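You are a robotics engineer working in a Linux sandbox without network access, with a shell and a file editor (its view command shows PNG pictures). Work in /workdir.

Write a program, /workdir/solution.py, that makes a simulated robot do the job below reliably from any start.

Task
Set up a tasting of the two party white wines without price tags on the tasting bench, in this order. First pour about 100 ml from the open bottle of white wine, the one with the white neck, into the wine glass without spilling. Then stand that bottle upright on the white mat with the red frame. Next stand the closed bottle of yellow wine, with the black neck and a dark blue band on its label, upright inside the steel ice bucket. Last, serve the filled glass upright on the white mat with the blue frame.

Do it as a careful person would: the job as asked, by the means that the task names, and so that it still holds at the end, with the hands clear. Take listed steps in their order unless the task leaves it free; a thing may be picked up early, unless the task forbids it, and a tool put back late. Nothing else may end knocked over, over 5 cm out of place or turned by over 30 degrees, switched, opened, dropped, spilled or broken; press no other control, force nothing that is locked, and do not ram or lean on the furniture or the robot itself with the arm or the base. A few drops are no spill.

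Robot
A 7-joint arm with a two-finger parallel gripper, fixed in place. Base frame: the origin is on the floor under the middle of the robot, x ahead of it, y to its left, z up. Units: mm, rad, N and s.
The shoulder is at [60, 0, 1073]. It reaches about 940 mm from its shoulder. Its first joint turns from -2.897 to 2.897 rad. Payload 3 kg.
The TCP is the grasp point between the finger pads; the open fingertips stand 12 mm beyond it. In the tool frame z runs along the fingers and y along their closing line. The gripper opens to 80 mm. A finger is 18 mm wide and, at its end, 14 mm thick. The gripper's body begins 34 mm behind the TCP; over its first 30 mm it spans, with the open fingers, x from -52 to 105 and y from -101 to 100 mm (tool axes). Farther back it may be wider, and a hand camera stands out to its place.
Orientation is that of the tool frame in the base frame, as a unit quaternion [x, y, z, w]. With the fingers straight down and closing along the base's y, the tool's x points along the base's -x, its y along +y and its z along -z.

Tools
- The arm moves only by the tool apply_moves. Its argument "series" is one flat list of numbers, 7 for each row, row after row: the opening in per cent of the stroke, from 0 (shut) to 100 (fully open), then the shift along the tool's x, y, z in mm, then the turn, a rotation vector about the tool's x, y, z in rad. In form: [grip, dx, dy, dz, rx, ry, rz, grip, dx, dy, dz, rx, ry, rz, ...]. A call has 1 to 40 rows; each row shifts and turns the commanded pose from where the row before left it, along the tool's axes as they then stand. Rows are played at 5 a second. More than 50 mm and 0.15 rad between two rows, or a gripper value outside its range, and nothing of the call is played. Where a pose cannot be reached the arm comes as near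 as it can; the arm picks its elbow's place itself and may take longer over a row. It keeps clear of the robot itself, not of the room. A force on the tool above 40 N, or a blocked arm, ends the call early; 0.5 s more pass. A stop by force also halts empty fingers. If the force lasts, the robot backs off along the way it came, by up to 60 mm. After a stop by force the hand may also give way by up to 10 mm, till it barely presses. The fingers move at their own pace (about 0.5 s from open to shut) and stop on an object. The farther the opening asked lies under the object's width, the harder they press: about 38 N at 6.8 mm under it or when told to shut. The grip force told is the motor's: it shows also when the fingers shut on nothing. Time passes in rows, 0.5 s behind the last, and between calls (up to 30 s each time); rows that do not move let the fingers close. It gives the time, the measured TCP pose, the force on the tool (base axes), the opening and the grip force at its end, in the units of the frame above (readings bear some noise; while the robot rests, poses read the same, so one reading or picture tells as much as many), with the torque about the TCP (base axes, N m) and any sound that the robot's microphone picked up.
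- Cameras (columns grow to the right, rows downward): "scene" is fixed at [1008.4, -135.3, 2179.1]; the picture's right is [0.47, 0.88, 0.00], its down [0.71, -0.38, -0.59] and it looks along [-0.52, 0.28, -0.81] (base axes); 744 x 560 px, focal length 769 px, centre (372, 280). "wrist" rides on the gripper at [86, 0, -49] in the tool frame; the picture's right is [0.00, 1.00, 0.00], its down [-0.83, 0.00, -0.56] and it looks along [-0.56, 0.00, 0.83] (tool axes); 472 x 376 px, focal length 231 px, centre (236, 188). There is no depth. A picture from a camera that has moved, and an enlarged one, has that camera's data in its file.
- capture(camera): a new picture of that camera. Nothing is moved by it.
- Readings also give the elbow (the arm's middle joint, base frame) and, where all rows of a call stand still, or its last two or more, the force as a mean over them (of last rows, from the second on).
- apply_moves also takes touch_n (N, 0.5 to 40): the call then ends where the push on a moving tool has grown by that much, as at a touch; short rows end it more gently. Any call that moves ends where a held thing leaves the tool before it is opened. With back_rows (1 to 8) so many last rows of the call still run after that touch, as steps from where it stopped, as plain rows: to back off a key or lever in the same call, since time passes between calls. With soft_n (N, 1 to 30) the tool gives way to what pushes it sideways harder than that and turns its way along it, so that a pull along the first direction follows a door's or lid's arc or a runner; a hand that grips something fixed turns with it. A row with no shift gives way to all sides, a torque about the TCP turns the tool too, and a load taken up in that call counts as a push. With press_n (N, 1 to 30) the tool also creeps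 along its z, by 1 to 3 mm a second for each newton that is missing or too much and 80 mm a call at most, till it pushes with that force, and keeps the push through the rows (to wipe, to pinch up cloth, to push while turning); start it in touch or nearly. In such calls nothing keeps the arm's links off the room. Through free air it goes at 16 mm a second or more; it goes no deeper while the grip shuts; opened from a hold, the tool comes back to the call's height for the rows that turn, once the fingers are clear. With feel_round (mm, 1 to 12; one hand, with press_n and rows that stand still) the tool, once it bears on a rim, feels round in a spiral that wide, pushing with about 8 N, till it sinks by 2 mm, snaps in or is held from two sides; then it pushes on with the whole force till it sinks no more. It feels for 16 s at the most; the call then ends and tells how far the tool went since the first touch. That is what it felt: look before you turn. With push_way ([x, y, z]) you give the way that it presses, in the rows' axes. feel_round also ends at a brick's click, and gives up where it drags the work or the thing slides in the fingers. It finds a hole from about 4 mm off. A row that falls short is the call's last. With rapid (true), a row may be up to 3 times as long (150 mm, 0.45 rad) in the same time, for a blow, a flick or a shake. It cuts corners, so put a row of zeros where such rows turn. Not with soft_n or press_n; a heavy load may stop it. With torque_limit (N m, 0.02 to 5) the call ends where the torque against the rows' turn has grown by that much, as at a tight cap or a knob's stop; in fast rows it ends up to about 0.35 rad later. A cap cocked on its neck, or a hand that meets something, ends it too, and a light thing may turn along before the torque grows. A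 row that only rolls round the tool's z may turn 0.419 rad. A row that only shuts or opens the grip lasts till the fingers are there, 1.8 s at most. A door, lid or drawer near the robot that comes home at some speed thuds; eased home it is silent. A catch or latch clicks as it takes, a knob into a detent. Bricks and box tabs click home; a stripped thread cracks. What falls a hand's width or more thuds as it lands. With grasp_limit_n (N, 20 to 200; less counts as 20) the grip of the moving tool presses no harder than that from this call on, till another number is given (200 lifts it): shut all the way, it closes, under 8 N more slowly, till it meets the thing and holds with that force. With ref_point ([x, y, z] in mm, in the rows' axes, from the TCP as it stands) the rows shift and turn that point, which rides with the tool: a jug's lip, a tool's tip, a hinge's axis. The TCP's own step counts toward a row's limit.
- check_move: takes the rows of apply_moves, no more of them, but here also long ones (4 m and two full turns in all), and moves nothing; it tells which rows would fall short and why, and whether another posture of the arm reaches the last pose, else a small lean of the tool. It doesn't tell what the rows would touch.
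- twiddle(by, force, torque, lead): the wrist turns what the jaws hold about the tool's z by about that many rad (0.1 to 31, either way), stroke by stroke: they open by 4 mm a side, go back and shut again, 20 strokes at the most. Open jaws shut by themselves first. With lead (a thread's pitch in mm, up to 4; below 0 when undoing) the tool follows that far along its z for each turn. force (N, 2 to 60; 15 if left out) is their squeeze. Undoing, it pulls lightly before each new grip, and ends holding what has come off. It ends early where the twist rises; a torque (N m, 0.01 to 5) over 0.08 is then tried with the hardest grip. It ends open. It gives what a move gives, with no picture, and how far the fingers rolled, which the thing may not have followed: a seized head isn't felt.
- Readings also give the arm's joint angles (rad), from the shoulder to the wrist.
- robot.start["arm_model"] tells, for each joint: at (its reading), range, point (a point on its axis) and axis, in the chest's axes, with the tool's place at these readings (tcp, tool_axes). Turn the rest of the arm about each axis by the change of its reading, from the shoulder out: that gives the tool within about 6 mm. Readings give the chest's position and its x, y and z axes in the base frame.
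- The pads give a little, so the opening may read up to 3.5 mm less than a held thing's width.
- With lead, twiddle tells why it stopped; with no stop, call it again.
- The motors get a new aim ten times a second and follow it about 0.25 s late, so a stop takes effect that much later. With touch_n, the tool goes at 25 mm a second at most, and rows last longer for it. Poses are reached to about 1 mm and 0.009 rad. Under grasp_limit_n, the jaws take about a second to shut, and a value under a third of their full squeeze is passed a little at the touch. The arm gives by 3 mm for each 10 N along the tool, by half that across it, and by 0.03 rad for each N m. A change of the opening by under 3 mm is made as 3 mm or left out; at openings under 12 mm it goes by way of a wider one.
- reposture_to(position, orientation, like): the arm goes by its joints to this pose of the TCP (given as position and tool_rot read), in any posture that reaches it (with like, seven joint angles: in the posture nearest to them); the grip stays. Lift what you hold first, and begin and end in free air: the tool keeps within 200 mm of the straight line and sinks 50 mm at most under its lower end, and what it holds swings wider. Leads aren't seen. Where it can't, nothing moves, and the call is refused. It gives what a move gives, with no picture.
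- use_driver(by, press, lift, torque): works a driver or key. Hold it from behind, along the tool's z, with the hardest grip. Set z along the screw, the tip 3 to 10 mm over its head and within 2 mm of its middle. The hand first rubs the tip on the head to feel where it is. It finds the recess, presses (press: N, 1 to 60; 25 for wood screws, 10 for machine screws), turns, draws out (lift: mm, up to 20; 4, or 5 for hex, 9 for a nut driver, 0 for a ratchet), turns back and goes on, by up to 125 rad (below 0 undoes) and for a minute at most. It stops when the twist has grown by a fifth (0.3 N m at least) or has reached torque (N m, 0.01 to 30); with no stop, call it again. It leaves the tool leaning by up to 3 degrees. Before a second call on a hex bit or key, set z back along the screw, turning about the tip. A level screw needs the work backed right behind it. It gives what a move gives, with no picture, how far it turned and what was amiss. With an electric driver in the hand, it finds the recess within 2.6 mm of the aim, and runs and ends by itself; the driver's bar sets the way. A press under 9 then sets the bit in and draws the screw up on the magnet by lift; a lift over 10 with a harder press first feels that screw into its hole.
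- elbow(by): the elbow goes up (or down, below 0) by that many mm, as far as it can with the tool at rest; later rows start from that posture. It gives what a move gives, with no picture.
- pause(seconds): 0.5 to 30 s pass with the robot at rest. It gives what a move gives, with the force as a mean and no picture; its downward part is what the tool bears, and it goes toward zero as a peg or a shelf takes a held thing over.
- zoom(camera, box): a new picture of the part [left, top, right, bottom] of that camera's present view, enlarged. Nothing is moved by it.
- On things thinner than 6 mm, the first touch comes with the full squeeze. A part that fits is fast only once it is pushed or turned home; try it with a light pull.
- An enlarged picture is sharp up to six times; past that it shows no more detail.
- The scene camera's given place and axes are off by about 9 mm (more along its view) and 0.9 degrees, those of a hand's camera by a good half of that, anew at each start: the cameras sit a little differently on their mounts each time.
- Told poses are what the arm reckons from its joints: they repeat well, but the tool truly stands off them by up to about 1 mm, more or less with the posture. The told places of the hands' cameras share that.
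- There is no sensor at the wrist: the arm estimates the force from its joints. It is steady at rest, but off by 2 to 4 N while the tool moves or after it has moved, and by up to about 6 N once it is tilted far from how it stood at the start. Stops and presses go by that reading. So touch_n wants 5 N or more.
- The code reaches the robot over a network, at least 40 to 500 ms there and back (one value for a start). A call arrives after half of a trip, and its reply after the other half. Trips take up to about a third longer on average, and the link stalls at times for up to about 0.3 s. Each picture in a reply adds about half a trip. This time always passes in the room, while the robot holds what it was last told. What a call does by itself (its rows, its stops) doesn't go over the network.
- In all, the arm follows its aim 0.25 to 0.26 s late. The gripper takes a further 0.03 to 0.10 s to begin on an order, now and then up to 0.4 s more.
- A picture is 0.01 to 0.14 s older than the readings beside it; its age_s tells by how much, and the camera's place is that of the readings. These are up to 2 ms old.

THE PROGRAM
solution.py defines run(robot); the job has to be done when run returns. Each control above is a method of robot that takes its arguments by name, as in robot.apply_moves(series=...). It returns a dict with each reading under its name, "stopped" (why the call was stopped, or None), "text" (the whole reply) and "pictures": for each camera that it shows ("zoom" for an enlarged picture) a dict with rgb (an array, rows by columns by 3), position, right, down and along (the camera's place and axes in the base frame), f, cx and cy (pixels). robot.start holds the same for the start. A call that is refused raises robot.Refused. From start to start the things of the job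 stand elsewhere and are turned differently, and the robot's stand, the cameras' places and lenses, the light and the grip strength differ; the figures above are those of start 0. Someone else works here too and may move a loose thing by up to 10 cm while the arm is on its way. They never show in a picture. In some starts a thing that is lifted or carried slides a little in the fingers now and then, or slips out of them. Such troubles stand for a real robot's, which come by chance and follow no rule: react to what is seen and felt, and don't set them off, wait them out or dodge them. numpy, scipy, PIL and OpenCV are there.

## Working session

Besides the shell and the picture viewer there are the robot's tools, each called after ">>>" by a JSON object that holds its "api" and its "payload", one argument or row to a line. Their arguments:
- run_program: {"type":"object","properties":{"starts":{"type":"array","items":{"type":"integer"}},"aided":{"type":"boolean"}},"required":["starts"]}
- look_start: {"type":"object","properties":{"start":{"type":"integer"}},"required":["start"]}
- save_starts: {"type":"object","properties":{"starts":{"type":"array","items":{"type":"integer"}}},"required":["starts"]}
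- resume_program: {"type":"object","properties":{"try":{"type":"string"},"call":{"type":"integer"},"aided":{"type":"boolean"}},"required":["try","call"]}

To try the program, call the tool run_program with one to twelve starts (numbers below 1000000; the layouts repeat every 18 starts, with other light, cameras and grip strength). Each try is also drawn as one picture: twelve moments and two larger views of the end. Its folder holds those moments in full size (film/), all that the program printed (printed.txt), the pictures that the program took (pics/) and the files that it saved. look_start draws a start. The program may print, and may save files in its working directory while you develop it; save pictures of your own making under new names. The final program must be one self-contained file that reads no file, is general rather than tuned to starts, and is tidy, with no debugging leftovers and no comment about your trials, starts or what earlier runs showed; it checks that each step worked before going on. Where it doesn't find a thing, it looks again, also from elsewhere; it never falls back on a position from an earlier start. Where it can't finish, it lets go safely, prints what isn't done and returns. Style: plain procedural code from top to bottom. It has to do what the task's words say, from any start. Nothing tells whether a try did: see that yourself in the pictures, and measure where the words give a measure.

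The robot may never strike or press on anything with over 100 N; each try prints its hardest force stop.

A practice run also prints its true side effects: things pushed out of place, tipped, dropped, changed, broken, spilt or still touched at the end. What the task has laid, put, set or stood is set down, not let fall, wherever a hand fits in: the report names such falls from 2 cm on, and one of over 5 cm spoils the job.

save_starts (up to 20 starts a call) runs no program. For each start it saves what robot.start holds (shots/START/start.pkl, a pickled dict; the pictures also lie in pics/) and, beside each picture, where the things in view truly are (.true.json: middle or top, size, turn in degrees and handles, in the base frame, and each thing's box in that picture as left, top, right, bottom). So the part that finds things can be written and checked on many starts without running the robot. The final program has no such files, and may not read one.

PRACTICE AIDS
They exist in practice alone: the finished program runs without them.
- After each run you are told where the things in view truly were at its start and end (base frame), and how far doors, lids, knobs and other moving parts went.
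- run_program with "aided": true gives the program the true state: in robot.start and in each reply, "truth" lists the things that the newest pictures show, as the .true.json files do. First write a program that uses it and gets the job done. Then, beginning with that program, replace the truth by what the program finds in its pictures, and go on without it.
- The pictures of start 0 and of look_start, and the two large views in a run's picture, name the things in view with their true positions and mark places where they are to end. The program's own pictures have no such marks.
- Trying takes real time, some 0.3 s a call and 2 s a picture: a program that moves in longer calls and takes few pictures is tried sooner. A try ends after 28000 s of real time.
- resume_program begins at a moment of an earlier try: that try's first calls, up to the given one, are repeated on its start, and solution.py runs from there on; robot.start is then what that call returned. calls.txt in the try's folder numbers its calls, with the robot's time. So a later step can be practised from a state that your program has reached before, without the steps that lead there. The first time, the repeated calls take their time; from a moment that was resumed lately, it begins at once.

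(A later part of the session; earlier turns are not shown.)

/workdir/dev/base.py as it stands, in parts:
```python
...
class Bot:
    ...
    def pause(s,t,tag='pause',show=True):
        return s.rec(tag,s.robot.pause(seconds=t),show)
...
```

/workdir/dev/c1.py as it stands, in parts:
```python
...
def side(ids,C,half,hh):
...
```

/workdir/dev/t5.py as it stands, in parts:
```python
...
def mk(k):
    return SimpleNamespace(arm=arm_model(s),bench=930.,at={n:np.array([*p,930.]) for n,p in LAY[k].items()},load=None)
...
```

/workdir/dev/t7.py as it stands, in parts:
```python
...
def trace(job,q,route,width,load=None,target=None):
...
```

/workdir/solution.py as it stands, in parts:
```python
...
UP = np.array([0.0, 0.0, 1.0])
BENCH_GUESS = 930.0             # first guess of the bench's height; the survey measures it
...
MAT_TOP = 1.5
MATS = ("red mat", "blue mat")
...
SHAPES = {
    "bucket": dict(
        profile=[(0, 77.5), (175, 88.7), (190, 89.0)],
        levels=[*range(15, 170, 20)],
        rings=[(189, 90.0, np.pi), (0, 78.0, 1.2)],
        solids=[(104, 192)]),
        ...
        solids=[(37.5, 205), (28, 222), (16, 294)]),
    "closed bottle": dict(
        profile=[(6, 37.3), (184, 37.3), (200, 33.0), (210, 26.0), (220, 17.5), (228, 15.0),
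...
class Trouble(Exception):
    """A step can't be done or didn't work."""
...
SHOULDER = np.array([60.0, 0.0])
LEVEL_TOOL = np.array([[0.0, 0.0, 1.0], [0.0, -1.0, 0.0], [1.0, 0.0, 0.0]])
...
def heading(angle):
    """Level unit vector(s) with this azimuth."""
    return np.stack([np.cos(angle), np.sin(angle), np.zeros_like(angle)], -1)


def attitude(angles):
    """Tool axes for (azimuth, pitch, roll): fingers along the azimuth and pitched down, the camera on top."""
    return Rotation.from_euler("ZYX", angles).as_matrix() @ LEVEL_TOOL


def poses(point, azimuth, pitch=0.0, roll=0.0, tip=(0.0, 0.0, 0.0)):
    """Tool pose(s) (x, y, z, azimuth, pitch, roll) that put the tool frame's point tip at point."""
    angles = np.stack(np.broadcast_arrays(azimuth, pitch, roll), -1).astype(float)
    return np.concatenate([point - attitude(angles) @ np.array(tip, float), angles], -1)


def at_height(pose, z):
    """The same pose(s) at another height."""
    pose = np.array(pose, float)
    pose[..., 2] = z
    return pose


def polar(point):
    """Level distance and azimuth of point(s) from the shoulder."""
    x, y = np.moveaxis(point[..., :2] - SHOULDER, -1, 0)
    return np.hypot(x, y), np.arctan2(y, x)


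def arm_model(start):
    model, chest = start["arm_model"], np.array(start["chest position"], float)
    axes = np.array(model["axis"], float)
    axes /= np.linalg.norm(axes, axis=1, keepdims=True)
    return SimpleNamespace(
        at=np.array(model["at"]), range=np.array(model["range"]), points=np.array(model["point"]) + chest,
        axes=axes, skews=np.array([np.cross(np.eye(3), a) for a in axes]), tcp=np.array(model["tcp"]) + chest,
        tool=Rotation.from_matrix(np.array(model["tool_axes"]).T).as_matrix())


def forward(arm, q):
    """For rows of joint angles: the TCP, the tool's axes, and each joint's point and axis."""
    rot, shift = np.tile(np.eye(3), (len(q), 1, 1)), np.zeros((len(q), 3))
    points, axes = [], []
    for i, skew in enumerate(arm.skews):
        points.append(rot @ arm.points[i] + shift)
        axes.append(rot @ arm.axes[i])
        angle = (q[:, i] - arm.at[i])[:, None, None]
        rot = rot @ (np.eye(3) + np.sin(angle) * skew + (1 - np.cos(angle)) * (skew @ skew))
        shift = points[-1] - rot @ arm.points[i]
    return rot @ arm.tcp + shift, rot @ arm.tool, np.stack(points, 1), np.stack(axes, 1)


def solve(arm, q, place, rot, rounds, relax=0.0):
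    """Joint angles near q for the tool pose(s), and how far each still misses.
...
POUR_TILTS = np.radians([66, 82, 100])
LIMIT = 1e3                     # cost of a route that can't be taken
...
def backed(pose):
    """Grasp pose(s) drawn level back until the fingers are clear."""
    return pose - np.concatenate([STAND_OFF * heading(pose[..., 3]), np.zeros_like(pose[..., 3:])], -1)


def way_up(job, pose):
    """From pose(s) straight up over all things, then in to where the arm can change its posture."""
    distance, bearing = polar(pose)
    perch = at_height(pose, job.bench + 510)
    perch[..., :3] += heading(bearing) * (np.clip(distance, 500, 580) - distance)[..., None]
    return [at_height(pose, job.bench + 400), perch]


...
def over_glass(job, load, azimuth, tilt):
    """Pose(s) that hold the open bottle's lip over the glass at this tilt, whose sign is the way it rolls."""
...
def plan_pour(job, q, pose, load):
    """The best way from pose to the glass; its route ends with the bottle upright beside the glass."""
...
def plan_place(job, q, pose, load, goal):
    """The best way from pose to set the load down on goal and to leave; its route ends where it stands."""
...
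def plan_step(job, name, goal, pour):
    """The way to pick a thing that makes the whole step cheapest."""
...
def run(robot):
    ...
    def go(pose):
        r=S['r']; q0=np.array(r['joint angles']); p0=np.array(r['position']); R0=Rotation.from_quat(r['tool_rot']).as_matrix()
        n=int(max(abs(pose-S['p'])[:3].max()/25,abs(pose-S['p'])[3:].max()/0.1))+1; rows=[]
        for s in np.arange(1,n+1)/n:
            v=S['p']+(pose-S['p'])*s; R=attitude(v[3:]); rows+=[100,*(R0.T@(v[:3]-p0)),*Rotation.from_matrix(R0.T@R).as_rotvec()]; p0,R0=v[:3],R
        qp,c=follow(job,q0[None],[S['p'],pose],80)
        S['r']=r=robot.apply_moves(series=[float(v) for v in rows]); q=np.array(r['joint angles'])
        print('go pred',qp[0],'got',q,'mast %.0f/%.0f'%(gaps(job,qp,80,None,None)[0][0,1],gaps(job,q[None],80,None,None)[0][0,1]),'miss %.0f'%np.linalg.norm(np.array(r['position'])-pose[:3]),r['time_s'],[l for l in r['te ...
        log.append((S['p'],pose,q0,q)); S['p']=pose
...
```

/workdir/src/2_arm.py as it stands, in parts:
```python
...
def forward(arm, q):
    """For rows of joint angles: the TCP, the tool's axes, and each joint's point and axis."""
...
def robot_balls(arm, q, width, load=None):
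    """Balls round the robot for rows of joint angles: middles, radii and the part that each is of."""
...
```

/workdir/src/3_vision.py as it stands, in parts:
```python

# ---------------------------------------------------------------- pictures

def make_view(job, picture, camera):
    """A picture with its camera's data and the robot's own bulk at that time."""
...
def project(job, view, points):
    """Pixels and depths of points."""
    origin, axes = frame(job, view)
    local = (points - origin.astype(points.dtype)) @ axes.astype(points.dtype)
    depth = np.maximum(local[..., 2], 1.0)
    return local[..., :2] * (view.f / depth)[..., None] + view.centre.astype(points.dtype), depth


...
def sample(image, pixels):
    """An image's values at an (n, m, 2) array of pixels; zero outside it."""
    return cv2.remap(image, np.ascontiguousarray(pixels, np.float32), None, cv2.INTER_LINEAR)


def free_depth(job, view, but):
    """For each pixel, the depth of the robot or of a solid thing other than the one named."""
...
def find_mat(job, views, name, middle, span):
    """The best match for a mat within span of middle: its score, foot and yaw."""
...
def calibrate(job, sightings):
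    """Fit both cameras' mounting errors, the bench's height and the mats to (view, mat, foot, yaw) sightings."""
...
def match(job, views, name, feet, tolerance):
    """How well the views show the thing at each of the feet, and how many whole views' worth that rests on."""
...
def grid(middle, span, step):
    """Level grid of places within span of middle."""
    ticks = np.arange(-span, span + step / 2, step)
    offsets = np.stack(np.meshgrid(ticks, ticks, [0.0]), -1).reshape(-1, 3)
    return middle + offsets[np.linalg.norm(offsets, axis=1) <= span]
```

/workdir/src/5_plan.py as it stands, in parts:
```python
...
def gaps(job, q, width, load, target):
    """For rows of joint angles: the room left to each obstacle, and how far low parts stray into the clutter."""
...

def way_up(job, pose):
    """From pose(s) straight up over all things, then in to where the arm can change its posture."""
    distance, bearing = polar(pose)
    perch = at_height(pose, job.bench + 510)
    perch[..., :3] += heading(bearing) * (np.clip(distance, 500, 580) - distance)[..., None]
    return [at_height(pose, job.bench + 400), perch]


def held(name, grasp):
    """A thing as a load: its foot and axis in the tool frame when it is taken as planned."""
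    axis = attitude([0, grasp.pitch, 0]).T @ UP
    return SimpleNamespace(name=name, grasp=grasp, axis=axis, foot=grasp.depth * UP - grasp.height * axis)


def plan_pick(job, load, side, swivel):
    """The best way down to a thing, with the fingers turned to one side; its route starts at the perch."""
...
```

```bash
cd /workdir && cat > src/4_look.py <<'E'

# ---------------------------------------------------------------- looking

GOOD_MATCH = 0.42               # score of a thing's outline from which it counts as found
GOOD_MAT = 0.5


def joints(job):
    return np.array(job.reading["joint angles"], float)


def tool_pose(job):
    return np.array(job.reading["position"], float), Rotation.from_quat(job.reading["tool_rot"]).as_matrix()


def capture(job, camera):
    return make_view(job, job.robot.capture(camera=camera)["pictures"][camera], camera)


def expected_view(job, camera):
    """What a camera's view would be now, for aiming: its pixels are those of the start."""
    picture = dict(job.robot.start["pictures"][camera])
    if camera == "wrist":
        place, axes = tool_pose(job)
        swing = axes @ Rotation.from_quat(job.robot.start["tool_rot"]).as_matrix().T
        picture["position"] = place + swing @ (np.array(picture["position"]) - job.robot.start["position"])
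        picture.update({key: swing @ picture[key] for key in ("right", "down", "along")})
    return make_view(job, picture, camera)


def close_ups(job, name, foot, reach, cameras=("scene", "wrist")):
    """Enlarged pictures of the space within reach of a thing, from the cameras that can see enough of it."""
    wide, top = np.max(SHAPES[name]["solids"], 0) if name in SHAPES else (62, 0)
    ring = heading(np.arange(12) * np.pi / 6) * (wide + reach)
    points = foot + ring + np.linspace(0, top + reach / 4, 5)[:, None, None] * UP
    views = []
    for camera in cameras:
        whole = expected_view(job, camera)
        pixels, depth = project(job, whole, points)
        if (sample(free_depth(job, whole, name), pixels) > depth).mean() > 0.12:
            size = np.array(whole.rgb.shape[1::-1])
            low, high = np.clip(pixels.min((0, 1)), 0, size), np.clip(pixels.max((0, 1)), 0, size)
            share = np.clip(((high - low) / size).max(), 1 / 6, 1)
            low = np.clip((low + high - share * size) / 2, 0, (1 - share) * size)
            box = [int(round(value)) for value in (*low, *(low + share * size))]
            views.append(make_view(job, job.robot.zoom(camera=camera, box=box)["pictures"]["zoom"], camera))
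    return views


def peak(places, scores):
    """The middle of the best-scoring places."""
    weights = np.maximum(scores - 0.9 * scores.max(), 0) * (np.linalg.norm(places - places[scores.argmax()], axis=1) < 4)
    return weights @ places / weights.sum() if weights.any() else places[scores.argmax()]


def judge(job, name, foot):
    """Look closely at a thing said to stand at foot: its score (None if hidden) and its refined foot."""
    views = close_ups(job, name, foot, 20)
    if not views:
        return None, foot
    if name in MATS:
        score, better, _ = find_mat(job, views, name, foot, 10)
        rim = foot + heading(np.arange(16) * np.pi / 8)[None] * 45
        seen = max((sample(free_depth(job, view, name), project(job, view, rim)[0]) > project(job, view, rim)[1]).mean()
                   for view in views)
        return (score * GOOD_MATCH / GOOD_MAT if seen > 0.5 else None), better
    for span, step, tolerance in ((10, 2, 1.5), (3, 0.5, 0.5)):
        feet = grid(foot, span, step)
        total, seen = match(job, views, name, feet, tolerance)
        scores = total / np.maximum(seen, 0.5)
        foot = peak(feet, scores)
    return (scores.max() if seen.mean() > 0.4 else None), foot


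def candidates(job, views, name, middle, span):
    """The few likeliest places for a thing within span of middle."""
    if name in MATS:
        return [find_mat(job, views, name, middle, span)[1]]
    feet = grid(middle, span, 5)
    feet = feet[(polar(feet)[0] > 250) & (polar(feet)[0] < 950)]
    for other, foot in job.at.items():
        if other in SHAPES and other != name and {name, other} != {"bucket", "closed bottle"}:
            feet = feet[np.linalg.norm(feet - foot, axis=1) > 30 + SHAPES[other]["solids"][0][0] * 0.8]
    total, seen = match(job, views, name, feet, 2.0)
    scores, found = total / (seen + 1), []
    for _ in range(3):
        found.append(feet[scores.argmax()])
        scores[np.linalg.norm(feet - found[-1], axis=1) < 25] = -1
    return found


def search(job, views, name, middle, span):
    """Note the thing's place if one of the likeliest places in the views stands a close look."""
    for foot in candidates(job, views, name, middle, span) if views else []:
        score, foot = judge(job, name, foot)
        if score is not None and score > GOOD_MATCH:
            job.at[name] = foot
            return True
    return False


def recheck(job, name):
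    """Bring a thing's place up to date. True if it was seen, None if it is hidden, False if it is gone."""
    score, foot = judge(job, name, job.at[name])
    if score is None:
        return None
    if score > GOOD_MATCH:
        job.at[name] = foot
        return True
    return search(job, close_ups(job, name, job.at[name], 115), name, job.at[name], 125)


def changes(job, names):
    """Look at these things again: the names of those that have moved or are gone."""
    changed = []
    for name in names:
        before = job.at[name]
        if recheck(job, name) is False or np.linalg.norm(job.at[name] - before) > 8:
            changed.append(name)
    return changed
E
cat > src/6_job.py <<'E'

# ---------------------------------------------------------------- moving

class Dropped(Trouble):
    """The load is no longer between the fingers."""


def note(job, reply):
    """Keep a reply's readings, and raise if the load has gone."""
    job.reading = reply
    if job.load is not None and abs(reply["width"] - job.load.grasp.width) > min(6, 0.7 * job.load.grasp.width):
        raise Dropped(f"the {job.load.name} slipped out of the fingers")
    return reply


def play(job, path, **options):
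    """One call that takes the tool from where it stands through these poses."""
    place, axes = tool_pose(job)
    series = []
    for pose in path:
        goal = attitude(pose[3:])
        shift, twist = axes.T @ (pose[:3] - place), Rotation.from_matrix(axes.T @ goal).as_rotvec()
        series += [float(value) for value in (job.opening / 0.8, *shift, *twist)]
        place, axes = pose[:3], goal
    reply = job.robot.apply_moves(series=series, **options)
    job.pose = np.concatenate([reply["position"], path[-1][3:]])
    return note(job, reply)


def move(job, *route, pace=40.0, **options):
    """Go through the poses of a route, easing in and out of each leg; pace is the longest row."""
    for goal in route:
        for _ in range(3):
            start, (place, axes) = job.pose, tool_pose(job)
            start[3:] = angles_near(axes, goal[3:])
            rows = max(np.linalg.norm(goal[:3] - place) / pace, np.linalg.norm(goal[3:] - start[3:]) / (pace / 320))
            count = min(int(rows * np.pi / 2) + 1, 40)
            shares = (1 - np.cos(np.arange(1, count + 1) / count * np.pi)) / 2
            reply = play(job, start + shares[:, None] * (goal - start), **options)
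            if reply["stopped"] or np.linalg.norm(job.pose[:3] - goal[:3]) < 5:
                break
        if reply["stopped"] or np.linalg.norm(job.pose[:3] - goal[:3]) >= 5:
            raise Trouble(f"a move ended early: {reply['stopped'] or 'out of reach'}")


def angles_near(axes, angles):
    """Azimuth, pitch and roll of these tool axes, counted the same way round as angles."""
    exact = Rotation.from_matrix(axes @ LEVEL_TOOL.T).as_euler("ZYX")
    return angles + (exact - angles + np.pi) % (2 * np.pi) - np.pi


def set_fingers(job, opening, steps=1, **options):
    series = []
    for job.opening in np.linspace(job.reading["width"], opening, steps + 1)[1:]:
        series += [float(job.opening / 0.8), 0, 0, 0, 0, 0, 0]
    note(job, job.robot.apply_moves(series=series + series[-7:] * 2, **options))


def reposture(job, pose, q):
    """Go by the joints to a pose high over the bench, in the posture q."""
    orientation = Rotation.from_matrix(attitude(pose[3:])).as_quat()
    note(job, job.robot.reposture_to(position=pose[:3].tolist(), orientation=orientation.tolist(), like=q.tolist()))
    job.pose = pose.copy()


def overlook(job, point, slant=0.0):
    """Hold the wrist camera high over the bench, looking at point from the robot's side turned by slant."""
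    psi = polar(point)[1] + slant
    out = point[:2] - SHOULDER - 170 * heading(psi)[:2]
    out *= np.clip(np.linalg.norm(out), 330, 470) / np.linalg.norm(out)
    pose = poses(np.append(SHOULDER + out, job.bench + 460), psi + np.pi, np.pi / 2)
    bearing = polar(pose)[1]
    seed = np.array([[bearing, -0.2, 0, 1.7, 0, 1.7, (bearing - psi + np.pi) % (2 * np.pi) - np.pi]])
    reposture(job, pose, solve(job.arm, seed, pose[None, :3], attitude(pose[None, 3:]), 20)[0][0])


# ---------------------------------------------------------------- the survey

def sight_mats(job, whole, guesses):
    """Close looks at the mats from a view's camera, where they are guessed to be or else seem to be in it."""
    sightings = []
    for name in MATS:
        guess = guesses[name] if name in guesses else find_mat(job, [whole], name, ahead(job), 750)[1]
        for view in close_ups(job, name, guess, 45, [whole.camera]):
            score, foot, yaw = find_mat(job, [view], name, guess, 60)
            if score > GOOD_MAT:
                sightings.append((view, name, foot, yaw))
                guesses.setdefault(name, foot)
    return sightings


def ahead(job):
    """The middle of the space that the arm can work in."""
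    return np.array([400.0, 150.0, job.bench])


def survey(job):
    """Calibrate the cameras on the mats' frames, then find the things."""
    views = [make_view(job, job.robot.start["pictures"][camera], camera) for camera in ("wrist", "scene")]
    guesses = {}
    sightings = sight_mats(job, views[1], guesses)
    for k, slant in enumerate((-1.1, 0.0, 1.1, 0.5, -0.5, 1.4, -1.4)):
        middle = np.mean(list(guesses.values()), 0) if guesses else np.append(SHOULDER, job.bench) + 550 * heading(0.6 + slant)
        overlook(job, middle, slant)
        views.append(capture(job, "wrist"))
        sightings += sight_mats(job, views[-1], guesses)
        counts = [sum(name == seen and view.camera == "wrist" for view, seen, *_ in sightings) for name in MATS]
        if k >= 2 and min(counts) >= 2:
            break
    if min(counts) == 0:
        raise Trouble("a mat was not found")
    sightings += sight_mats(job, capture(job, "scene"), guesses)
    if calibrate(job, sightings) > 1.0:
        raise Trouble("the cameras disagree about the mats")
    middle = (job.at["red mat"] + job.at["blue mat"]) / 2
    for name in SHAPES:
        found = search(job, views, name, middle, 700)
        for swing in (-0.5, 0.5, 0.0, -0.9):
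            if not found:
                overlook(job, np.append(SHOULDER, job.bench) + 620 * heading(polar(middle)[1] + swing))
                views += [capture(job, "wrist"), capture(job, "scene")]
                found = search(job, views, name, middle, 700)
        if not found:
            raise Trouble(f"the {name} was not found")
    feet = [job.at[name] for name in SHAPES if name != "bucket"]
    job.spots = [(one + other) / 2 for k, one in enumerate(feet) for other in feet[k:]]


def find_again(job, name):
    """See a thing from above, from several sides if need be."""
    for slant in (0.0, -1.0, 1.0):
        overlook(job, job.at[name], slant)
        if recheck(job, name):
            return
    if not search(job, [capture(job, "wrist"), capture(job, "scene")], name, job.at[name], 400):
        raise Trouble(f"the {name} is not to be seen standing")


def standing(job):
    """The things that may still be moved by someone else and are neither held nor covered."""
    return [name for name in job.at if name not in job.settled and (job.load is None or name != job.load.name)]


# ---------------------------------------------------------------- picking and placing

def withdraw(job, opening):
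    """Open the fingers, draw them back and rise."""
    job.load = None
    set_fingers(job, opening, 4)
    move(job, backed(job.pose), pace=14)
    move(job, *way_up(job, job.pose))


def pick(job, load, plan):
    """Take a thing by the planned route. False if things turned out to stand otherwise than planned."""
    perch, above, before, hold = plan.route
    reposture(job, perch, plan.entry)
    job.opening = load.grasp.opening
    move(job, above)
    if changes(job, standing(job)):
        move(job, perch)
        return False
    move(job, before)
    if changes(job, standing(job)):
        move(job, above, perch)
        return False
    hold = poses(job.at[load.name], hold[3], hold[4], tip=load.foot)
    move(job, backed(hold))
    move(job, hold, pace=12)
    set_fingers(job, 0.0)
    job.load = load
    note(job, job.reading)
    return True


def measure_load(job):
    """See how far the upright load has slid in the fingers."""
    load, (place, axes) = job.load, tool_pose(job)
    foot = place + axes @ load.foot
    views = close_ups(job, load.name, foot - 20 * UP, 40, ["scene"])
    if views:
        feet = foot + np.arange(-45, 10, 0.5)[:, None] * UP
        total, seen = match(job, views, load.name, feet, 1.0)
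        scores = total / np.maximum(seen, 0.5)
        if scores.max() > GOOD_MATCH:
            load.foot = axes.T @ (peak(feet, scores) - place)


def touch_down(job, down):
    """Lower the load until the bench bears it."""
    move(job, at_height(down, down[2] + 30), pace=25)
    for _ in range(4):
        borne = note(job, job.robot.pause(seconds=1.0))["mean force"][2]
        heights = np.arange(job.pose[2] - 1.2, down[2] - 12, -1.2)[:40]
        if not len(heights):
            break
        reply = play(job, [at_height(down, z) for z in heights], touch_n=6)
        if reply["stopped"] and job.pose[2] < down[2] + 28:
            return
    raise Trouble(f"the {job.load.name} met nothing to stand on")


def spot_for(job, goal):
    return job.at[goal] + (4.0 if goal == "bucket" else MAT_TOP) * UP


def put(job, goal, spot=None):
    """Carry the load to its goal, or to a free spot, set it down and withdraw."""
    load = job.load
    for _ in range(4):
        aim = spot_for(job, goal) if spot is None else spot
        plan = plan_place(job, joints(job), job.pose, load, aim, goal)
        if plan.cost >= LIMIT:
            raise Trouble(f"no room to set the {load.name} down")
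        move(job, *plan.route[1:-1], pace=25)
        if not changes(job, standing(job)):
            break
    measure_load(job)
    aim = spot_for(job, goal) if spot is None else spot
    touch_down(job, poses(aim, *plan.route[-1][3:], tip=load.foot))
    job.at[load.name] = aim
    withdraw(job, load.grasp.opening)


def free_spots(job, name):
    """Places on the bench where a thing may stand for a while."""
    return [spot for spot in job.spots
            if all(np.linalg.norm(spot - foot) > (190 if other == "bucket" else 120)
                   for other, foot in job.at.items() if other != name)]


def best_pick(job, name, spot, into=None, pour=False):
    """The cheapest of a thing's grasps for taking it to spot."""
    grasps = [BODY] if pour else [STEM] if name == "glass" else [NECK]
    plans = [(held(name, grasp), plan_step(job, held(name, grasp), spot, into, pour)) for grasp in grasps]
    return min(plans, key=lambda pair: pair[1].total)


def choose(job, name, goal, pour=False):
    """How to take a thing, and the free spot to take it to first if the direct way is too tight, else None."""
    load, plan = best_pick(job, name, spot_for(job, goal), goal, pour)
    best = (plan.total, load, plan, None)
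    for spot in free_spots(job, name):
        if best[0] > 2 * TIGHT + 3 * pour and np.linalg.norm(spot - job.at[name]) > 60:
            load, plan = best_pick(job, name, spot)
            if plan.total + TIGHT < min(best[0], LIMIT):
                there = SimpleNamespace(**{**vars(job), "at": {**job.at, name: spot}})
                total = plan.total + TIGHT + best_pick(there, name, spot_for(job, goal), goal, pour)[1].total
                best = min(best, (total, load, plan, spot), key=lambda option: option[0])
    if best[0] >= LIMIT:
        raise Trouble(f"no room to handle the {name}")
    return best[1:]


def take(job, name, goal, pour=False):
    """Get a thing into the hand in such a way that it can go to its goal."""
    for _ in range(6):
        load, plan, spot = choose(job, name, goal, pour)
        if pick(job, load, plan):
            if spot is None:
                return
            put(job, None, spot)
        find_again(job, name)
    raise Trouble(f"the {name} could not be taken")


def bring(job, name, goal):
    """Stand a thing at its goal and see that it is there."""
    for _ in range(5):
        try:
            if job.load is None:
                take(job, name, goal)
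            put(job, goal)
        except Dropped:
            withdraw(job, job.load.grasp.opening)
        find_again(job, name)
        if np.linalg.norm(job.at[name][:2] - job.at[goal][:2]) < 20:
            job.settled += [name, goal]
            return
    raise Trouble(f"the {name} did not get to the {goal}")


# ---------------------------------------------------------------- pouring

SERVING = 100.0
NEWTONS_PER_ML = 0.00973


def weigh_flow(job, poured, before):
    """At rest, follow the bottle's loss of weight while the flow is good.

    The force reading jumps with every move, so only its changes at rest count, and the time between
    two rests is bridged with the flows on either side. before is the time and flow at the end of the last rest.
    """
    note(job, job.robot.pause(seconds=1.0))
    times, weights = [], []
    while True:
        reply = note(job, job.robot.pause(seconds=0.7))
        times.append(reply["time_s"])
        weights.append(reply["mean force"][2] / NEWTONS_PER_ML)
        if len(times) < 3:
            continue
        first, flow = (max(np.polyfit(times[part], weights[part], 1)[0], 0) for part in (slice(4), slice(-4, None)))
        total = poured + (first + before[1]) / 2 * (times[0] - before[0]) + weights[-1] - weights[0]
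        if flow < 1.0 and poured == 0:
            return 0.0, (times[-1], flow)
        if total + flow * 1.5 > SERVING or flow < (3.5 if total < 80 else 1.2) and len(times) > 3:
            return total, (times[-1], flow)


def pour(job):
    """Tilt the held bottle over the glass, little by little, until a serving has left it."""
    load = job.load
    for _ in range(4):
        plan = plan_pour(job, joints(job), job.pose, load)
        if plan.cost >= LIMIT:
            raise Trouble("no room to pour")
        move(job, *plan.route[1:], pace=25)
        if not changes(job, standing(job)):
            break
    measure_load(job)
    azimuth, tilt = plan.route[-1][3], POUR_TILTS[0]
    move(job, over_glass(job, load, azimuth, plan.side * tilt), pace=25)
    before = (job.reading["time_s"], 0.0)
    while tilt < POUR_TILTS[-1]:
        job.poured, before = weigh_flow(job, job.poured, before)
        if job.poured + before[1] * 1.5 > SERVING:
            break
        tilt += np.radians(1.5 if job.poured == 0 else 1.0)
        play(job, [over_glass(job, load, azimuth, plan.side * tilt)])
    job.poured += before[1] * 1.0
    play(job, [over_glass(job, load, azimuth, plan.side * angle) for angle in tilt - np.radians([4, 8, 12, 15])])
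    note(job, job.robot.pause(seconds=1.5))
    move(job, plan.route[-1], pace=25)
    if job.poured < 0.85 * SERVING:
        raise Trouble("the bottle ran dry")


def serve_wine(job):
    """Take the open bottle and pour from it; it stays in the hand if it can go on to its mat from there."""
    for _ in range(5):
        try:
            take(job, "open bottle", "red mat", pour=True)
            origin = job.at["open bottle"]
            pour(job)
            break
        except Dropped:
            withdraw(job, BODY.opening)
            find_again(job, "open bottle")
    else:
        raise Trouble("the open bottle keeps slipping")
    if plan_place(job, joints(job), job.pose, job.load, spot_for(job, "red mat"), "red mat").cost > TIGHT:
        spots = [origin, *free_spots(job, "open bottle")]
        put(job, None, min(spots, key=lambda spot: plan_place(job, joints(job), job.pose, job.load, spot).cost))
        find_again(job, "open bottle")


# ---------------------------------------------------------------- the job

def run(robot):
    job = SimpleNamespace(
        robot=robot, reading=robot.start, arm=arm_model(robot.start), pose=None, opening=80.0, load=None,
        bench=BENCH_GUESS, fix={"wrist": np.zeros(6), "scene": np.zeros(6)}, at={}, spots=[], settled=[], poured=0.0)
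    survey(job)
    serve_wine(job)
    bring(job, "open bottle", "red mat")
    bring(job, "closed bottle", "bucket")
    bring(job, "glass", "blue mat")
E
cat > dev/trace.py <<'E'

# ======== dev instrumentation
import time as _t, pickle as _pk, traceback as _tb
np.set_printoptions(precision=1,suppress=True,linewidth=200)
_LOG=open('trace.txt','w'); _D={'truth':{}, 'n':0,'views':[],'pour':[]}
def L(*a): print(*a,file=_LOG,flush=True)
def _names(things):
    out={}
    for t in things or []:
        c=np.array(t.get('centre',t.get('top')),float); n=t['name']
        if n=='white wine bottle':
            prev=_D['truth']; h=t['size'][2]
            n='open bottle' if h<294.5 else 'closed bottle'
        elif n=='wine glass': n='glass'
        elif n=='ice bucket': n='bucket'
        elif n=='beer mat':
            job=_D.get('job'); 
            if job is None or 'red mat' not in job.at: continue
            n=min(MATS,key=lambda m:np.linalg.norm(_D['truth'].get(m,(job.at[m],))[0][:2]-c[:2]))
        out[n]=(c,t.get('tilt',0),t.get('foot_top_z'))
    return out
class _Rob:
    def __init__(s,r): s._r=r; s.start=r.start; s.Refused=r.Refused; _D['truth'].update(_names(r.start.get('truth')))
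    def __getattr__(s,k):
        f=getattr(s._r,k)
        def g(**kw):
            _D['n']+=1
            try: r=f(**kw)
            except s.Refused as e: L('#',_D['n'],k,'REFUSED',e); raise
            job=_D.get('job')
            if 'position' in r:
                extra=[l for l in r['text'].split('\n') if not l.startswith(('time_s','position','tool_rot','wrist_force','ft_t','width','grip_f','joint','elbow','chest','mean f'))]
                L('#',_D['n'],k[:5],len(kw.get('series',[]))//7,'t',r['time_s'],r['position'],'F',r.get('mean force',r['wrist_force']),'T',r['ft_torque'],'w',r['width'],r['grip_force'],'q',r['joint angles'] if k!='pause' else '',extra or '')
            for n,(c,tilt,fz) in _names(r.get('truth')).items():
                old=_D['truth'].get(n)
                if job is not None and job.load is not None and job.load.name==n:
                    if 'position' in r:
                        R=Rotation.from_quat(r['tool_rot']).as_matrix(); loc=R.T@(c-r['position'])
                        if np.linalg.norm(loc-_D.get('loc',0))>1.8: L('   INHAND',n,loc,'tilt',tilt); _D['loc']=loc
                elif old is not None and (np.linalg.norm(c-old[0])>1.5 or abs(tilt-old[1])>1): L('   MOVED',n,old[0],'->',c,'tilt',tilt,'at call',_D['n'])
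                _D['truth'][n]=(c,tilt,fz)
            return r
        return g
def _wrap(name,after):
    f=globals()[name]
    def g(job,*a,**k):
        _D['job']=job; t=_t.time(); n0=_D['n']
        if after is None: L('>>',name,[x for x in a if isinstance(x,str)],'call',_D['n'])
        r=f(job,*a,**k)
        if after: after(job,a,r)
        return r
    globals()[name]=g
def _err(n,foot):
    t=_D['truth'].get(n); return (foot[:2]-t[0][:2]) if t else ''
_cu=close_ups
def close_ups(job,name,foot,reach,cameras=("scene","wrist")):
    v=_cu(job,name,foot,reach,cameras); _D['last']=v
    _D['views'].append(dict(n=_D['n'],name=name,foot=foot,reach=reach,at=dict(job.at),truth=dict(_D['truth']),fix=job.fix,bench=job.bench,reading={k:x for k,x in job.reading.items() if k not in('pictures','truth')},load=job.load and vars(job.load).copy(),
        views=[{**vars(x),'rgb':cv2.imencode('.jpg',x.rgb.astype(np.uint8),[1,96])[1]} for x in v]))
    return v
_wrap('judge',lambda job,a,r:L('   judge',a[0],'call',_D['n'],''.join(v.camera[0] for v in _D['last']),None if r[0] is None else '%.2f'%r[0],r[1],'err',_err(a[0],r[1])))
_wrap('calibrate',lambda job,a,r:L('   calib %.2f'%r,len(a[0]),'bench %.1f'%job.bench,job.fix['wrist']*np.repeat([1,1000],3),job.fix['scene']*np.repeat([1,1000],3)))
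_wrap('choose',lambda job,a,r:L('   choose',a,'total %.1f'%r[1].total,'rel %.0f'%np.degrees(r[1].route[-1][3]-polar(job.at[a[0]])[1]),'spot',r[2]))
_wrap('measure_load',lambda job,a,r:L('   load',job.load.name,job.load.foot,'call',_D['n']))
_wrap('weigh_flow',lambda job,a,r:L('   flow tilt %.1f total %.1f rate %.1f'%(np.degrees(job.pose[5]),r[0],r[1][1])))
for _n in ('survey','pick','put','pour','touch_down','withdraw','find_again','bring'): _wrap(_n,None)
_run=run
def run(robot):
    t=_t.time()
    try: _run(_Rob(robot))
    except Exception: L(_tb.format_exc()); print(_tb.format_exc()[-300:])
    job=_D['job']; print('poured %.0f'%job.poured,'real %.0fs'%(_t.time()-t))
    _pk.dump(_D['views'],open('views.pkl','wb'))
E
cat > mk.sh <<'E'
#!/bin/sh
cd /workdir; cat src/[1-6]_*.py > solution.py; [ "$1" = final ] || cat dev/trace.py >> solution.py
python -c "import ast;ast.parse(open('solution.py').read())"
E
chmod +x mk.sh; ./mk.sh; python -m pyflakes solution.py 2>/dev/null | head
```

```text
(no output)
```

>>> {"api": "run_program", "payload": {
  "starts": [1],
  "aided": true
}}

```text
start 1: the program ran to its end; ended at 21 s after 25 calls; force stops 0; side effects: none; picture: runs/012_start1/film.png
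truly, at the start (base frame, mm): white wine bottle middle [84.0, 521.0, 1076.0], turned 136.0 degrees; wine glass middle [329.0, 356.0, 1032.0], turned -169.0 degrees; beer mat middle [327.0, 602.0, 931.0], turned 15.0 degrees; white wine bottle middle [617.0, 62.0, 1078.0], turned -71.0 degrees; beer mat middle [467.0, 448.0, 931.0], turned 146.0 degrees
truly, at the end (base frame, mm): white wine bottle middle [84.0, 521.0, 1076.0], turned 136.0 degrees; wine glass middle [329.0, 356.0, 1032.0], turned -169.0 degrees; beer mat middle [327.0, 602.0, 931.0], turned 15.0 degrees; white wine bottle middle [617.0, 62.0, 1078.0], turned -71.0 degrees; ice bucket top [615.0, 334.0, 934.0], turned 126.0 degrees; beer mat middle [467.0, 448.0, 931.0], turned 146.0 degrees; ice bucket handle middle [667.0, 370.0, 1097.0], turned to 93.0 degrees (shut 93.0, open -93.0); ice bucket middle [615.0, 334.0, 1025.0], turned 126.0 degrees
truly, parts that move: ice bucket handle turns from 93 (shut) to -93 (open) degrees: 93 at the start, 93 to 93 on the way, 93 at the end
n.py", line 1056, in g
    try: r=f(**kw)
           ~^^^^^^
           ~~~~~~~~~~~~^^
Refused: it found no way there; nothing moved

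poured 0 real 44s
```

```bash
cd /workdir && cut -c1-220 runs/012_start1/trace.txt | head -40; wc -l solution.py
```

```text
>> survey [] call 0
# 3 repos 0 t 3.5 [201.6, 448.4, 1389.8] F [0.5, -1.4, 0.4] T [0.25, 0.08, 0.04] w 80.0 0.1 q [1.218, -0.122, 0.042, 1.37, 0.005, 1.89, 1.368] 
# 7 repos 0 t 6.5 [305.8, 377.5, 1389.7] F [0.7, -1.1, 0.5] T [-0.02, 0.02, -0.01] w 80.0 0.0 q [1.007, -0.185, -0.012, 1.44, 0.0, 1.885, -0.002] 
# 11 repos 0 t 9.6 [412.9, 309.9, 1390.0] F [1.5, -0.4, 0.7] T [0.16, 0.2, -0.04] w 80.0 0.0 q [0.709, -0.126, 0.01, 1.374, 0.0, 1.888, -1.374] 
   calib 0.09 10 bench 930.0 [-2.3  0.3  0.1 -9.2  5.8 10.2] [-1.  -4.3 -0.1 -8.3  0.2 -4.7]
   judge bucket call 19 sw 0.65 [616.1 334.4 930. ] err [1.1 0.4]
   judge open bottle call 21 sw 0.93 [ 85.8 520.3 930. ] err [ 1.8 -0.7]
   judge closed bottle call 22 s 0.88 [619.2  61.7 930. ] err [ 2.2 -0.3]
   judge glass call 24 sw 0.88 [330.5 354.9 930. ] err [ 1.5 -1.1]
   choose ('open bottle', 'red mat', True) total 3.1 rel -98 spot None
>> pick [] call 24
# 25 reposture_to REFUSED it found no way there; nothing moved
Traceback (most recent call last):
  File "solution.py", line 1098, in run
    try: _run(_Rob(robot))
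         ~~~~^^^^^^^^^^^^^
  File "solution.py", line 1025, in run
    serve_wine(job)
    ~~~~~~~~~~^^^^^
  File "solution.py", line 1003, in serve_wine
    take(job, "open bottle", "red mat", pour=True)
    ~~~~^^^^^^^^^^^^^^^^^^^^^^^^^^^^^^^^^^^^^^^^^^
  File "solution.py", line 919, in take
    if pick(job, load, plan):
       ~~~~^^^^^^^^^^^^^^^^^
  File "solution.py", line 1077, in g
    r=f(job,*a,**k)
  File "solution.py", line 817, in pick
    reposture(job, perch, plan.entry)
    ~~~~~~~~~^^^^^^^^^^^^^^^^^^^^^^^^
  File "solution.py", line 722, in reposture
    note(job, job.robot.reposture_to(position=pose[:3].tolist(), orientation=orientation.tolist(), like=q.tolist()))
              ~~~~~~~~~~~~~~~~~~~~~~^^^^^^^^^^^^^^^^^^^^^^^^^^^^^^^^^^^^^^^^^^^^^^^^^^^^^^^^^^^^^^^^^^^^^^^^^^^^^^^
  File "solution.py", line 1056, in g
    try: r=f(**kw)
           ~^^^^^^
1101 solution.py
```

```bash
cd /workdir && cat > dev/t9.py <<'E'
exec(open('dev/t5.py').read().split("if __name__")[0])
def ov(job,point,slant):
    psi = polar(point)[1] + slant
    out = point[:2] - SHOULDER - 170 * heading(psi)[:2]
    out *= np.clip(np.linalg.norm(out), 330, 470) / np.linalg.norm(out)
    pose = poses(np.append(SHOULDER + out, job.bench + 460), psi + np.pi, np.pi / 2)
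    bearing = polar(pose)[1]
    seed = np.array([[bearing, -0.2, 0, 1.7, 0, 1.7, (bearing - psi + np.pi) % (2 * np.pi) - np.pi]])
    return solve(job.arm, seed, pose[None, :3], attitude(pose[None, 3:]), 20)[0][0]
for k in range(0,18,2):
    job=mk(k); out=[]
    for name,g,goal in (('open bottle',BODY,'red mat'),('closed bottle',NECK,'bucket'),('glass',STEM,'blue mat')):
        lo=1e9; ma=1e9
        for side in (-1,1):
          for sw in (0,0.6,-0.6):
            p=plan_pick(job,held(name,g),side,sw)
            if p.cost>LIMIT: continue
            for sl in (-1.1,0,1.1):
              for pt in ('red mat','bucket'):
                q0=ov(job,job.at[pt],sl); Q=q0+(p.entry-q0)*np.linspace(0,1,30)[:,None]
                m,r,parts=robot_balls(job.arm,Q,80); out_=polar(m)[0]+r>300
                lo=min(lo,(m[...,2]-r-930)[out_].min()); ma=min(ma,gaps(job,Q,80,None,None)[0][:,1].min())
        out.append('%.0f/%.0f'%(lo,ma))
    print(k,out)
E
python dev/t9.py; wc -l src/*
```

```text
0 ['379/69', '402/111', '377/28']
2 ['382/60', '395/128', '441/77']
4 ['379/42', '389/80', '376/81']
6 ['378/64', '399/104', '380/18']
8 ['374/33', '385/107', '1000000000/1000000000']
10 ['381/69', '402/109', '437/60']
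12 ['377/63', '397/103', '380/90']
14 ['378/45', '401/114', '383/66']
16 ['381/52', '399/101', '378/51']
   52 src/1_head.py
  121 src/2_arm.py
  214 src/3_vision.py
  120 src/4_look.py
  153 src/5_plan.py
  368 src/6_job.py
 1028 total
```

```bash
cd /workdir && python - <<'E'
s=open('src/6_job.py').read()
a=s.index('def reposture('); b=s.index('def overlook')
s=s[:a]+'''def reposture(job, pose, q):
    """Go by the joints, in short stages, to a pose high over the bench, in the posture q."""
    stages = np.linspace(joints(job), q, int(abs(q - joints(job)).max() / 1.2) + 2)[1:]
    places, axes, _, _ = forward(job.arm, stages)
    places[-1], axes[-1] = pose[:3], attitude(pose[3:])
    for place, orientation, like in zip(places, Rotation.from_matrix(axes).as_quat(), stages):
        note(job, job.robot.reposture_to(position=place.tolist(), orientation=orientation.tolist(), like=like.tolist()))
    job.pose = pose.copy()


'''+s[b:]
open('src/6_job.py','w').write(s)
E
./mk.sh
```

```text
(no output)
```

>>> {"api": "run_program", "payload": {
  "starts": [1],
  "aided": true
}}

```text
start 1: the program ran to its end; ended at 24 s after 28 calls; force stops 0; side effects: none; picture: runs/013_start1/film.png
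truly, at the start (base frame, mm): white wine bottle middle [84.0, 521.0, 1076.0], turned 136.0 degrees; wine glass middle [329.0, 356.0, 1032.0], turned -169.0 degrees; beer mat middle [327.0, 602.0, 931.0], turned 15.0 degrees; white wine bottle middle [617.0, 62.0, 1078.0], turned -71.0 degrees; beer mat middle [467.0, 448.0, 931.0], turned 146.0 degrees
truly, at the end (base frame, mm): white wine bottle middle [84.0, 521.0, 1076.0], turned 136.0 degrees; wine glass middle [329.0, 356.0, 1032.0], turned -169.0 degrees; beer mat middle [327.0, 602.0, 931.0], turned 15.0 degrees; white wine bottle middle [617.0, 62.0, 1078.0], turned -71.0 degrees; beer mat middle [467.0, 448.0, 931.0], turned 146.0 degrees
truly, parts that move: ice bucket handle turns from 93 (shut) to -93 (open) degrees: 93 at the start, 93 to 93 on the way, 93 at the end
n.py", line 1059, in g
    try: r=f(**kw)
           ~^^^^^^
           ~~~~~~~~~~~~^^
Refused: it found no way there; nothing moved

poured 0 real 45s
```

```bash
cd /workdir && cut -c1-220 runs/013_start1/trace.txt | sed -n 10,17p; cat > dev/t10.py <<'E'
exec(open('dev/t5.py').read().split("if __name__")[0])
job=mk(1); p=plan_step(job,held('open bottle',BODY),job.at['red mat'],'red mat',True)
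print(p.route,p.entry,p.q)
Q=np.linspace([0.709, -0.126, 0.01, 1.374, 0.0, 1.888, -1.374],p.entry,6); print(Q, forward(job.arm,Q)[0], gaps(job,Q,80,None,None)[0])
E
python dev/t10.py
```

```text
   judge closed bottle call 24 s 0.88 [620.4  60.7 929.9] err [ 3.4 -1.3]
   judge glass call 26 sw 0.88 [330.5 354.8 929.9] err [ 1.5 -1.2]
   choose ('open bottle', 'red mat', True) total 3.1 rel -98 spot None
>> pick [] call 26
# 27 repos 0 t 23.7 [279.2, 453.8, 1371.3] F [-0.5, -0.5, 1.0] T [0.35, 0.19, 0.23] w 80.0 0.0 q [1.196, 0.127, 0.305, 1.29, -0.909, 2.152, -1.485] 
   MOVED bucket [ 615.  334. 1025.] -> [615. 334. 934.] tilt 0 at call 27
# 28 reposture_to REFUSED it found no way there; nothing moved
Traceback (most recent call last):
[array([  -4.59,  536.84, 1440.  ,   -0.18,    0.  ,    0.  ]), array([  -4.59,  536.84, 1330.  ,   -0.18,    0.  ,    0.  ]), array([  -4.59,  536.84, 1045.  ,   -0.18,    0.  ,    0.  ]), array([  79.08,  521.88, 1045.  ,   -0.18,    0.  ,    0.  ])] [ 1.71  0.37  0.55  1.22 -1.8   2.39 -1.62] [ 1.46  0.5   0.56  1.9  -1.31  2.13 -0.65]
[[ 0.71 -0.13  0.01  1.37  0.    1.89 -1.37]
 [ 0.91 -0.03  0.12  1.34 -0.36  1.99 -1.42]
 [ 1.11  0.07  0.23  1.31 -0.72  2.09 -1.47]
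 [ 1.31  0.17  0.33  1.28 -1.08  2.19 -1.52]
 [ 1.51  0.27  0.44  1.25 -1.44  2.29 -1.57]
 [ 1.71  0.37  0.55  1.22 -1.8   2.39 -1.62]] [[ 413.11  309.36 1390.38]
 [ 373.02  365.32 1363.26]
 [ 319.23  423.08 1363.01]
 [ 240.61  480.84 1381.9 ]
 [ 130.82  524.9  1410.49]
 [  -4.59  536.84 1440.  ]] [[ 54.   165.22 221.4  380.14 244.47 290.46 261.51]
 [ 54.   157.41 246.36 288.99 215.49 363.86 249.46]
 [ 54.   137.74 270.52 199.53 216.75 425.83 289.47]
 [ 54.   110.88 294.52 153.64 258.76 425.83 375.35]
 [ 54.    78.01 315.57 146.92 281.75 425.83 446.61]
 [ 54.    40.9  332.36 202.18 294.4  425.83 446.61]]
```

```bash
cd /workdir && python - <<'E'
s=open('src/5_plan.py').read()
a=s.index('def way_up('); b=s.index('def held(')
s=s[:a]+'''def way_up(job, pose):
    """From pose(s) straight up over all things, then to a perch, away from the mast, for changing the posture."""
    bearing = polar(pose)[1]
    offset = (pose[..., 3] - bearing + np.pi) % (2 * np.pi) - np.pi
    swing = np.minimum(bearing, 1.0) - bearing
    perch = at_height(pose, job.bench + 510)
    perch[..., :2] = SHOULDER + 570 * heading(bearing + swing)[..., :2]
    perch[..., 3] += swing + np.sign(offset) * 0.9 - offset
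    return [at_height(pose, job.bench + 400), perch]


'''+s[b:]
open('src/5_plan.py','w').write(s)
s=open('dev/trace.py').read()
s=s.replace("elif n=='ice bucket': n='bucket'","elif n=='ice bucket': n='bucket'; c[2]=934")
open('dev/trace.py','w').write(s)
E
./mk.sh; python dev/t5.py
```

```text
0 [-0.0] -60:0.1 P-105,-1,215:2.6 >-75,215:0.4 | [0.6] 105:0.1 >67,486:1.8 | [-0.0] -90:1.0 >-22,392:2039.8 4.8s
1 [0.6] -98:0.1 P-82,1,215:2.6 >-52,215:0.4 | [-0.7] -52:0.1 >-38,581:1.6 | [-0.6] -75:0.6 >-30,297:1.6 5.1s
2 [0.5] -68:0.1 P-98,-1,215:2.6 >-75,345:2014.8 N[0.0] -68:0.1 >-52,486:2.2 | [-0.6] -82:0.1 >-60,581:1.2 | [-0.0] -60:0.5 >-105,297:1.3 6.0s
3 [0.6] -98:0.1 P-82,1,215:2.6 >-82,215:0.4 | [-0.6] -60:0.1 >-45,581:1.3 | [-0.1] 67:0.9 >38,167:1.9 4.9s
4 [0.6] -105:0.1 P-68,1,215:2.6 >-82,215:0.4 | [-0.5] -75:0.1 >-45,581:1.4 | [-0.7] -45:1.0 >-75,297:1.8 3.5s
5 [-0.1] -52:0.1 P-98,-1,215:2.6 >-68,440:2.2 | [0.7] -75:0.1 >-45,581:1.3 | [-0.1] -52:0.5 >-68,167:1.3 5.2s
6 [0.6] -90:0.1 P-75,1,215:2.6 >-45,215:0.4 | [0.0] -60:0.1 >-38,581:1.7 | [0.0] -75:0.5 >-52,167:1.3 4.1s
7 [0.6] -82:0.2 P-60,1,215:2.6 >-52,215:0.4 | [-0.5] -82:0.1 >-38,581:1.4 | [-0.0] -52:0.7 >-75,167:3.8 4.6s
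8 [0.6] -98:0.2 P-112,-1,215:2.6 >-98,345:3108.0 N[0.7] -98:0.1 >-38,581:2.1 | [-0.5] -98:0.1 >-68,581:1.2 | [0.5] -75:0.5 >-105,167:1.3 5.9s
9 [-0.0] -60:0.1 P-45,1,215:2.6 >-68,215:0.9 | [0.7] -75:0.1 >-45,581:1.3 | [0.0] -82:0.5 >-105,167:1.3 4.1s
10 [0.6] -82:0.1 P-98,-1,215:2.6 >-45,215:0.4 | [0.7] -75:0.1 >-45,581:1.3 | [0.7] 22:0.9 >45,297:2.0 5.1s
11 [-0.0] -83:0.1 P-68,1,215:2.6 >-60,215:0.5 | [-0.0] -60:0.1 >-45,581:1.4 | [-0.6] -90:0.5 >-75,167:1.3 3.8s
12 [0.6] -90:0.1 P-68,1,215:2.6 >-68,215:0.6 | [-0.6] -68:0.1 >-45,581:1.3 | [0.6] -90:0.5 >-98,167:1.3 4.1s
13 [0.6] -82:0.1 P-98,-1,215:2.6 >-60,440:0.7 | [-0.7] -45:0.1 >-60,581:1.3 | [-0.7] -30:0.6 >-90,297:1.6 4.8s
14 [-0.0] -60:0.2 P-52,1,215:2.7 >-75,345:2.3 | [-0.0] -60:0.1 >-52,581:1.3 | [0.6] -98:0.5 >-60,167:1.3 4.1s
15 [0.6] -82:0.1 P-60,1,215:2.6 >-90,345:1.8 | [0.7] -82:0.1 >-45,581:1.3 | [0.0] -68:0.5 >-82,167:1.3 4.0s
16 [0.5] -75:0.1 P-68,1,215:2.6 >-60,215:0.8 | [0.0] -60:0.1 >-52,581:1.3 | [-0.0] -60:0.5 >-98,167:1.3 4.2s
17 [0.5] -68:0.5 P-68,1,215:3.4 >-82,345:2097.8 N[0.6] 67:0.2 >67,356:0.6 | [-0.5] -90:0.1 >-60,581:1.2 | [0.5] -90:0.5 >-105,167:1.3 4.6s
```

>>> {"api": "run_program", "payload": {
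  "starts": [1],
  "aided": true
}}

```text
start 1: the program ran to its end; ended at 23 s after 28 calls; force stops 0; side effects: none; picture: runs/014_start1/film.png
truly, at the start (base frame, mm): white wine bottle middle [84.0, 521.0, 1076.0], turned 136.0 degrees; wine glass middle [329.0, 356.0, 1032.0], turned -169.0 degrees; beer mat middle [327.0, 602.0, 931.0], turned 15.0 degrees; white wine bottle middle [617.0, 62.0, 1078.0], turned -71.0 degrees; beer mat middle [467.0, 448.0, 931.0], turned 146.0 degrees
truly, at the end (base frame, mm): white wine bottle middle [84.0, 521.0, 1076.0], turned 136.0 degrees; wine glass middle [329.0, 356.0, 1032.0], turned -169.0 degrees; beer mat middle [327.0, 602.0, 931.0], turned 15.0 degrees; white wine bottle middle [617.0, 62.0, 1078.0], turned -71.0 degrees; ice bucket top [615.0, 334.0, 934.0], turned 126.0 degrees; beer mat middle [467.0, 448.0, 931.0], turned 146.0 degrees; ice bucket handle middle [667.0, 370.0, 1097.0], turned to 93.0 degrees (shut 93.0, open -93.0); ice bucket middle [615.0, 334.0, 1025.0], turned 126.0 degrees
truly, parts that move: ice bucket handle turns from 93 (shut) to -93 (open) degrees: 93 at the start, 93 to 93 on the way, 93 at the end
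n.py", line 1062, in g
    try: r=f(**kw)
           ~^^^^^^
           ~~~~~~~~~~~~^^
Refused: it found no way there; nothing moved

poured 0 real 45s
```

```bash
cd /workdir && cut -c1-220 runs/014_start1/trace.txt | sed -n 12,16p; python dev/t10.py | head -8; tail -3 runs/014_start1/calls.txt; grep -h "rep " runs/00[4-7]*/printed.txt | cut -c1-250
```

```text
   choose ('open bottle', 'red mat', True) total 3.0 rel -98 spot None
>> pick [] call 26
# 27 repos 0 t 23.1 [455.7, 345.7, 1398.6] F [-0.7, -0.6, 2.4] T [0.27, 0.26, 0.19] w 80.0 0.0 q [0.899, -0.194, 0.084, 1.644, -0.784, 1.517, -1.428] 
# 28 reposture_to REFUSED it found no way there; nothing moved
Traceback (most recent call last):
[array([ 367.97,  479.64, 1440.  ,    0.1 ,    0.  ,    0.  ]), array([  -4.59,  536.84, 1330.  ,   -0.18,    0.  ,    0.  ]), array([  -4.59,  536.84, 1045.  ,   -0.18,    0.  ,    0.  ]), array([  79.08,  521.88, 1045.  ,   -0.18,    0.  ,    0.  ])] [ 1.14 -0.26  0.12  1.92 -1.58  1.15 -1.48] [ 1.46  0.5   0.56  1.9  -1.31  2.13 -0.65]
[[ 0.71 -0.13  0.01  1.37  0.    1.89 -1.37]
 [ 0.8  -0.15  0.03  1.48 -0.32  1.74 -1.39]
 [ 0.88 -0.18  0.05  1.59 -0.63  1.59 -1.41]
 [ 0.97 -0.21  0.07  1.7  -0.95  1.45 -1.43]
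 [ 1.05 -0.24  0.1   1.81 -1.26  1.3  -1.46]
 [ 1.14 -0.26  0.12  1.92 -1.58  1.15 -1.48]] [[ 413.11  309.36 1390.38]
 [ 438.78  312.53 1380.35]
25 18.8 s zoom
26 18.9 s zoom
27 23.1 s reposture_to
rep t 4.5 dp [-0.4 -0.   0. ] dr [0.001 0.    0.002] F [-0.2, -0.8, -1.1] T [0.06, -0.07, 0.07] w 79.9 0.2 q [1.789, -0.284, 0.161, 2.084, -1.529, 1.548, -1.339]  
rep t 14.2 dp [-0.1  0.5 -0.3] dr [-0.004 -0.004  0.002] F [0.1, -2.3, -0.9] T [0.16, 0.07, 0.29] w 79.9 0.0 q [1.799, -0.298, 0.175, 2.142, -1.52, 1.567, -1.3]  
```

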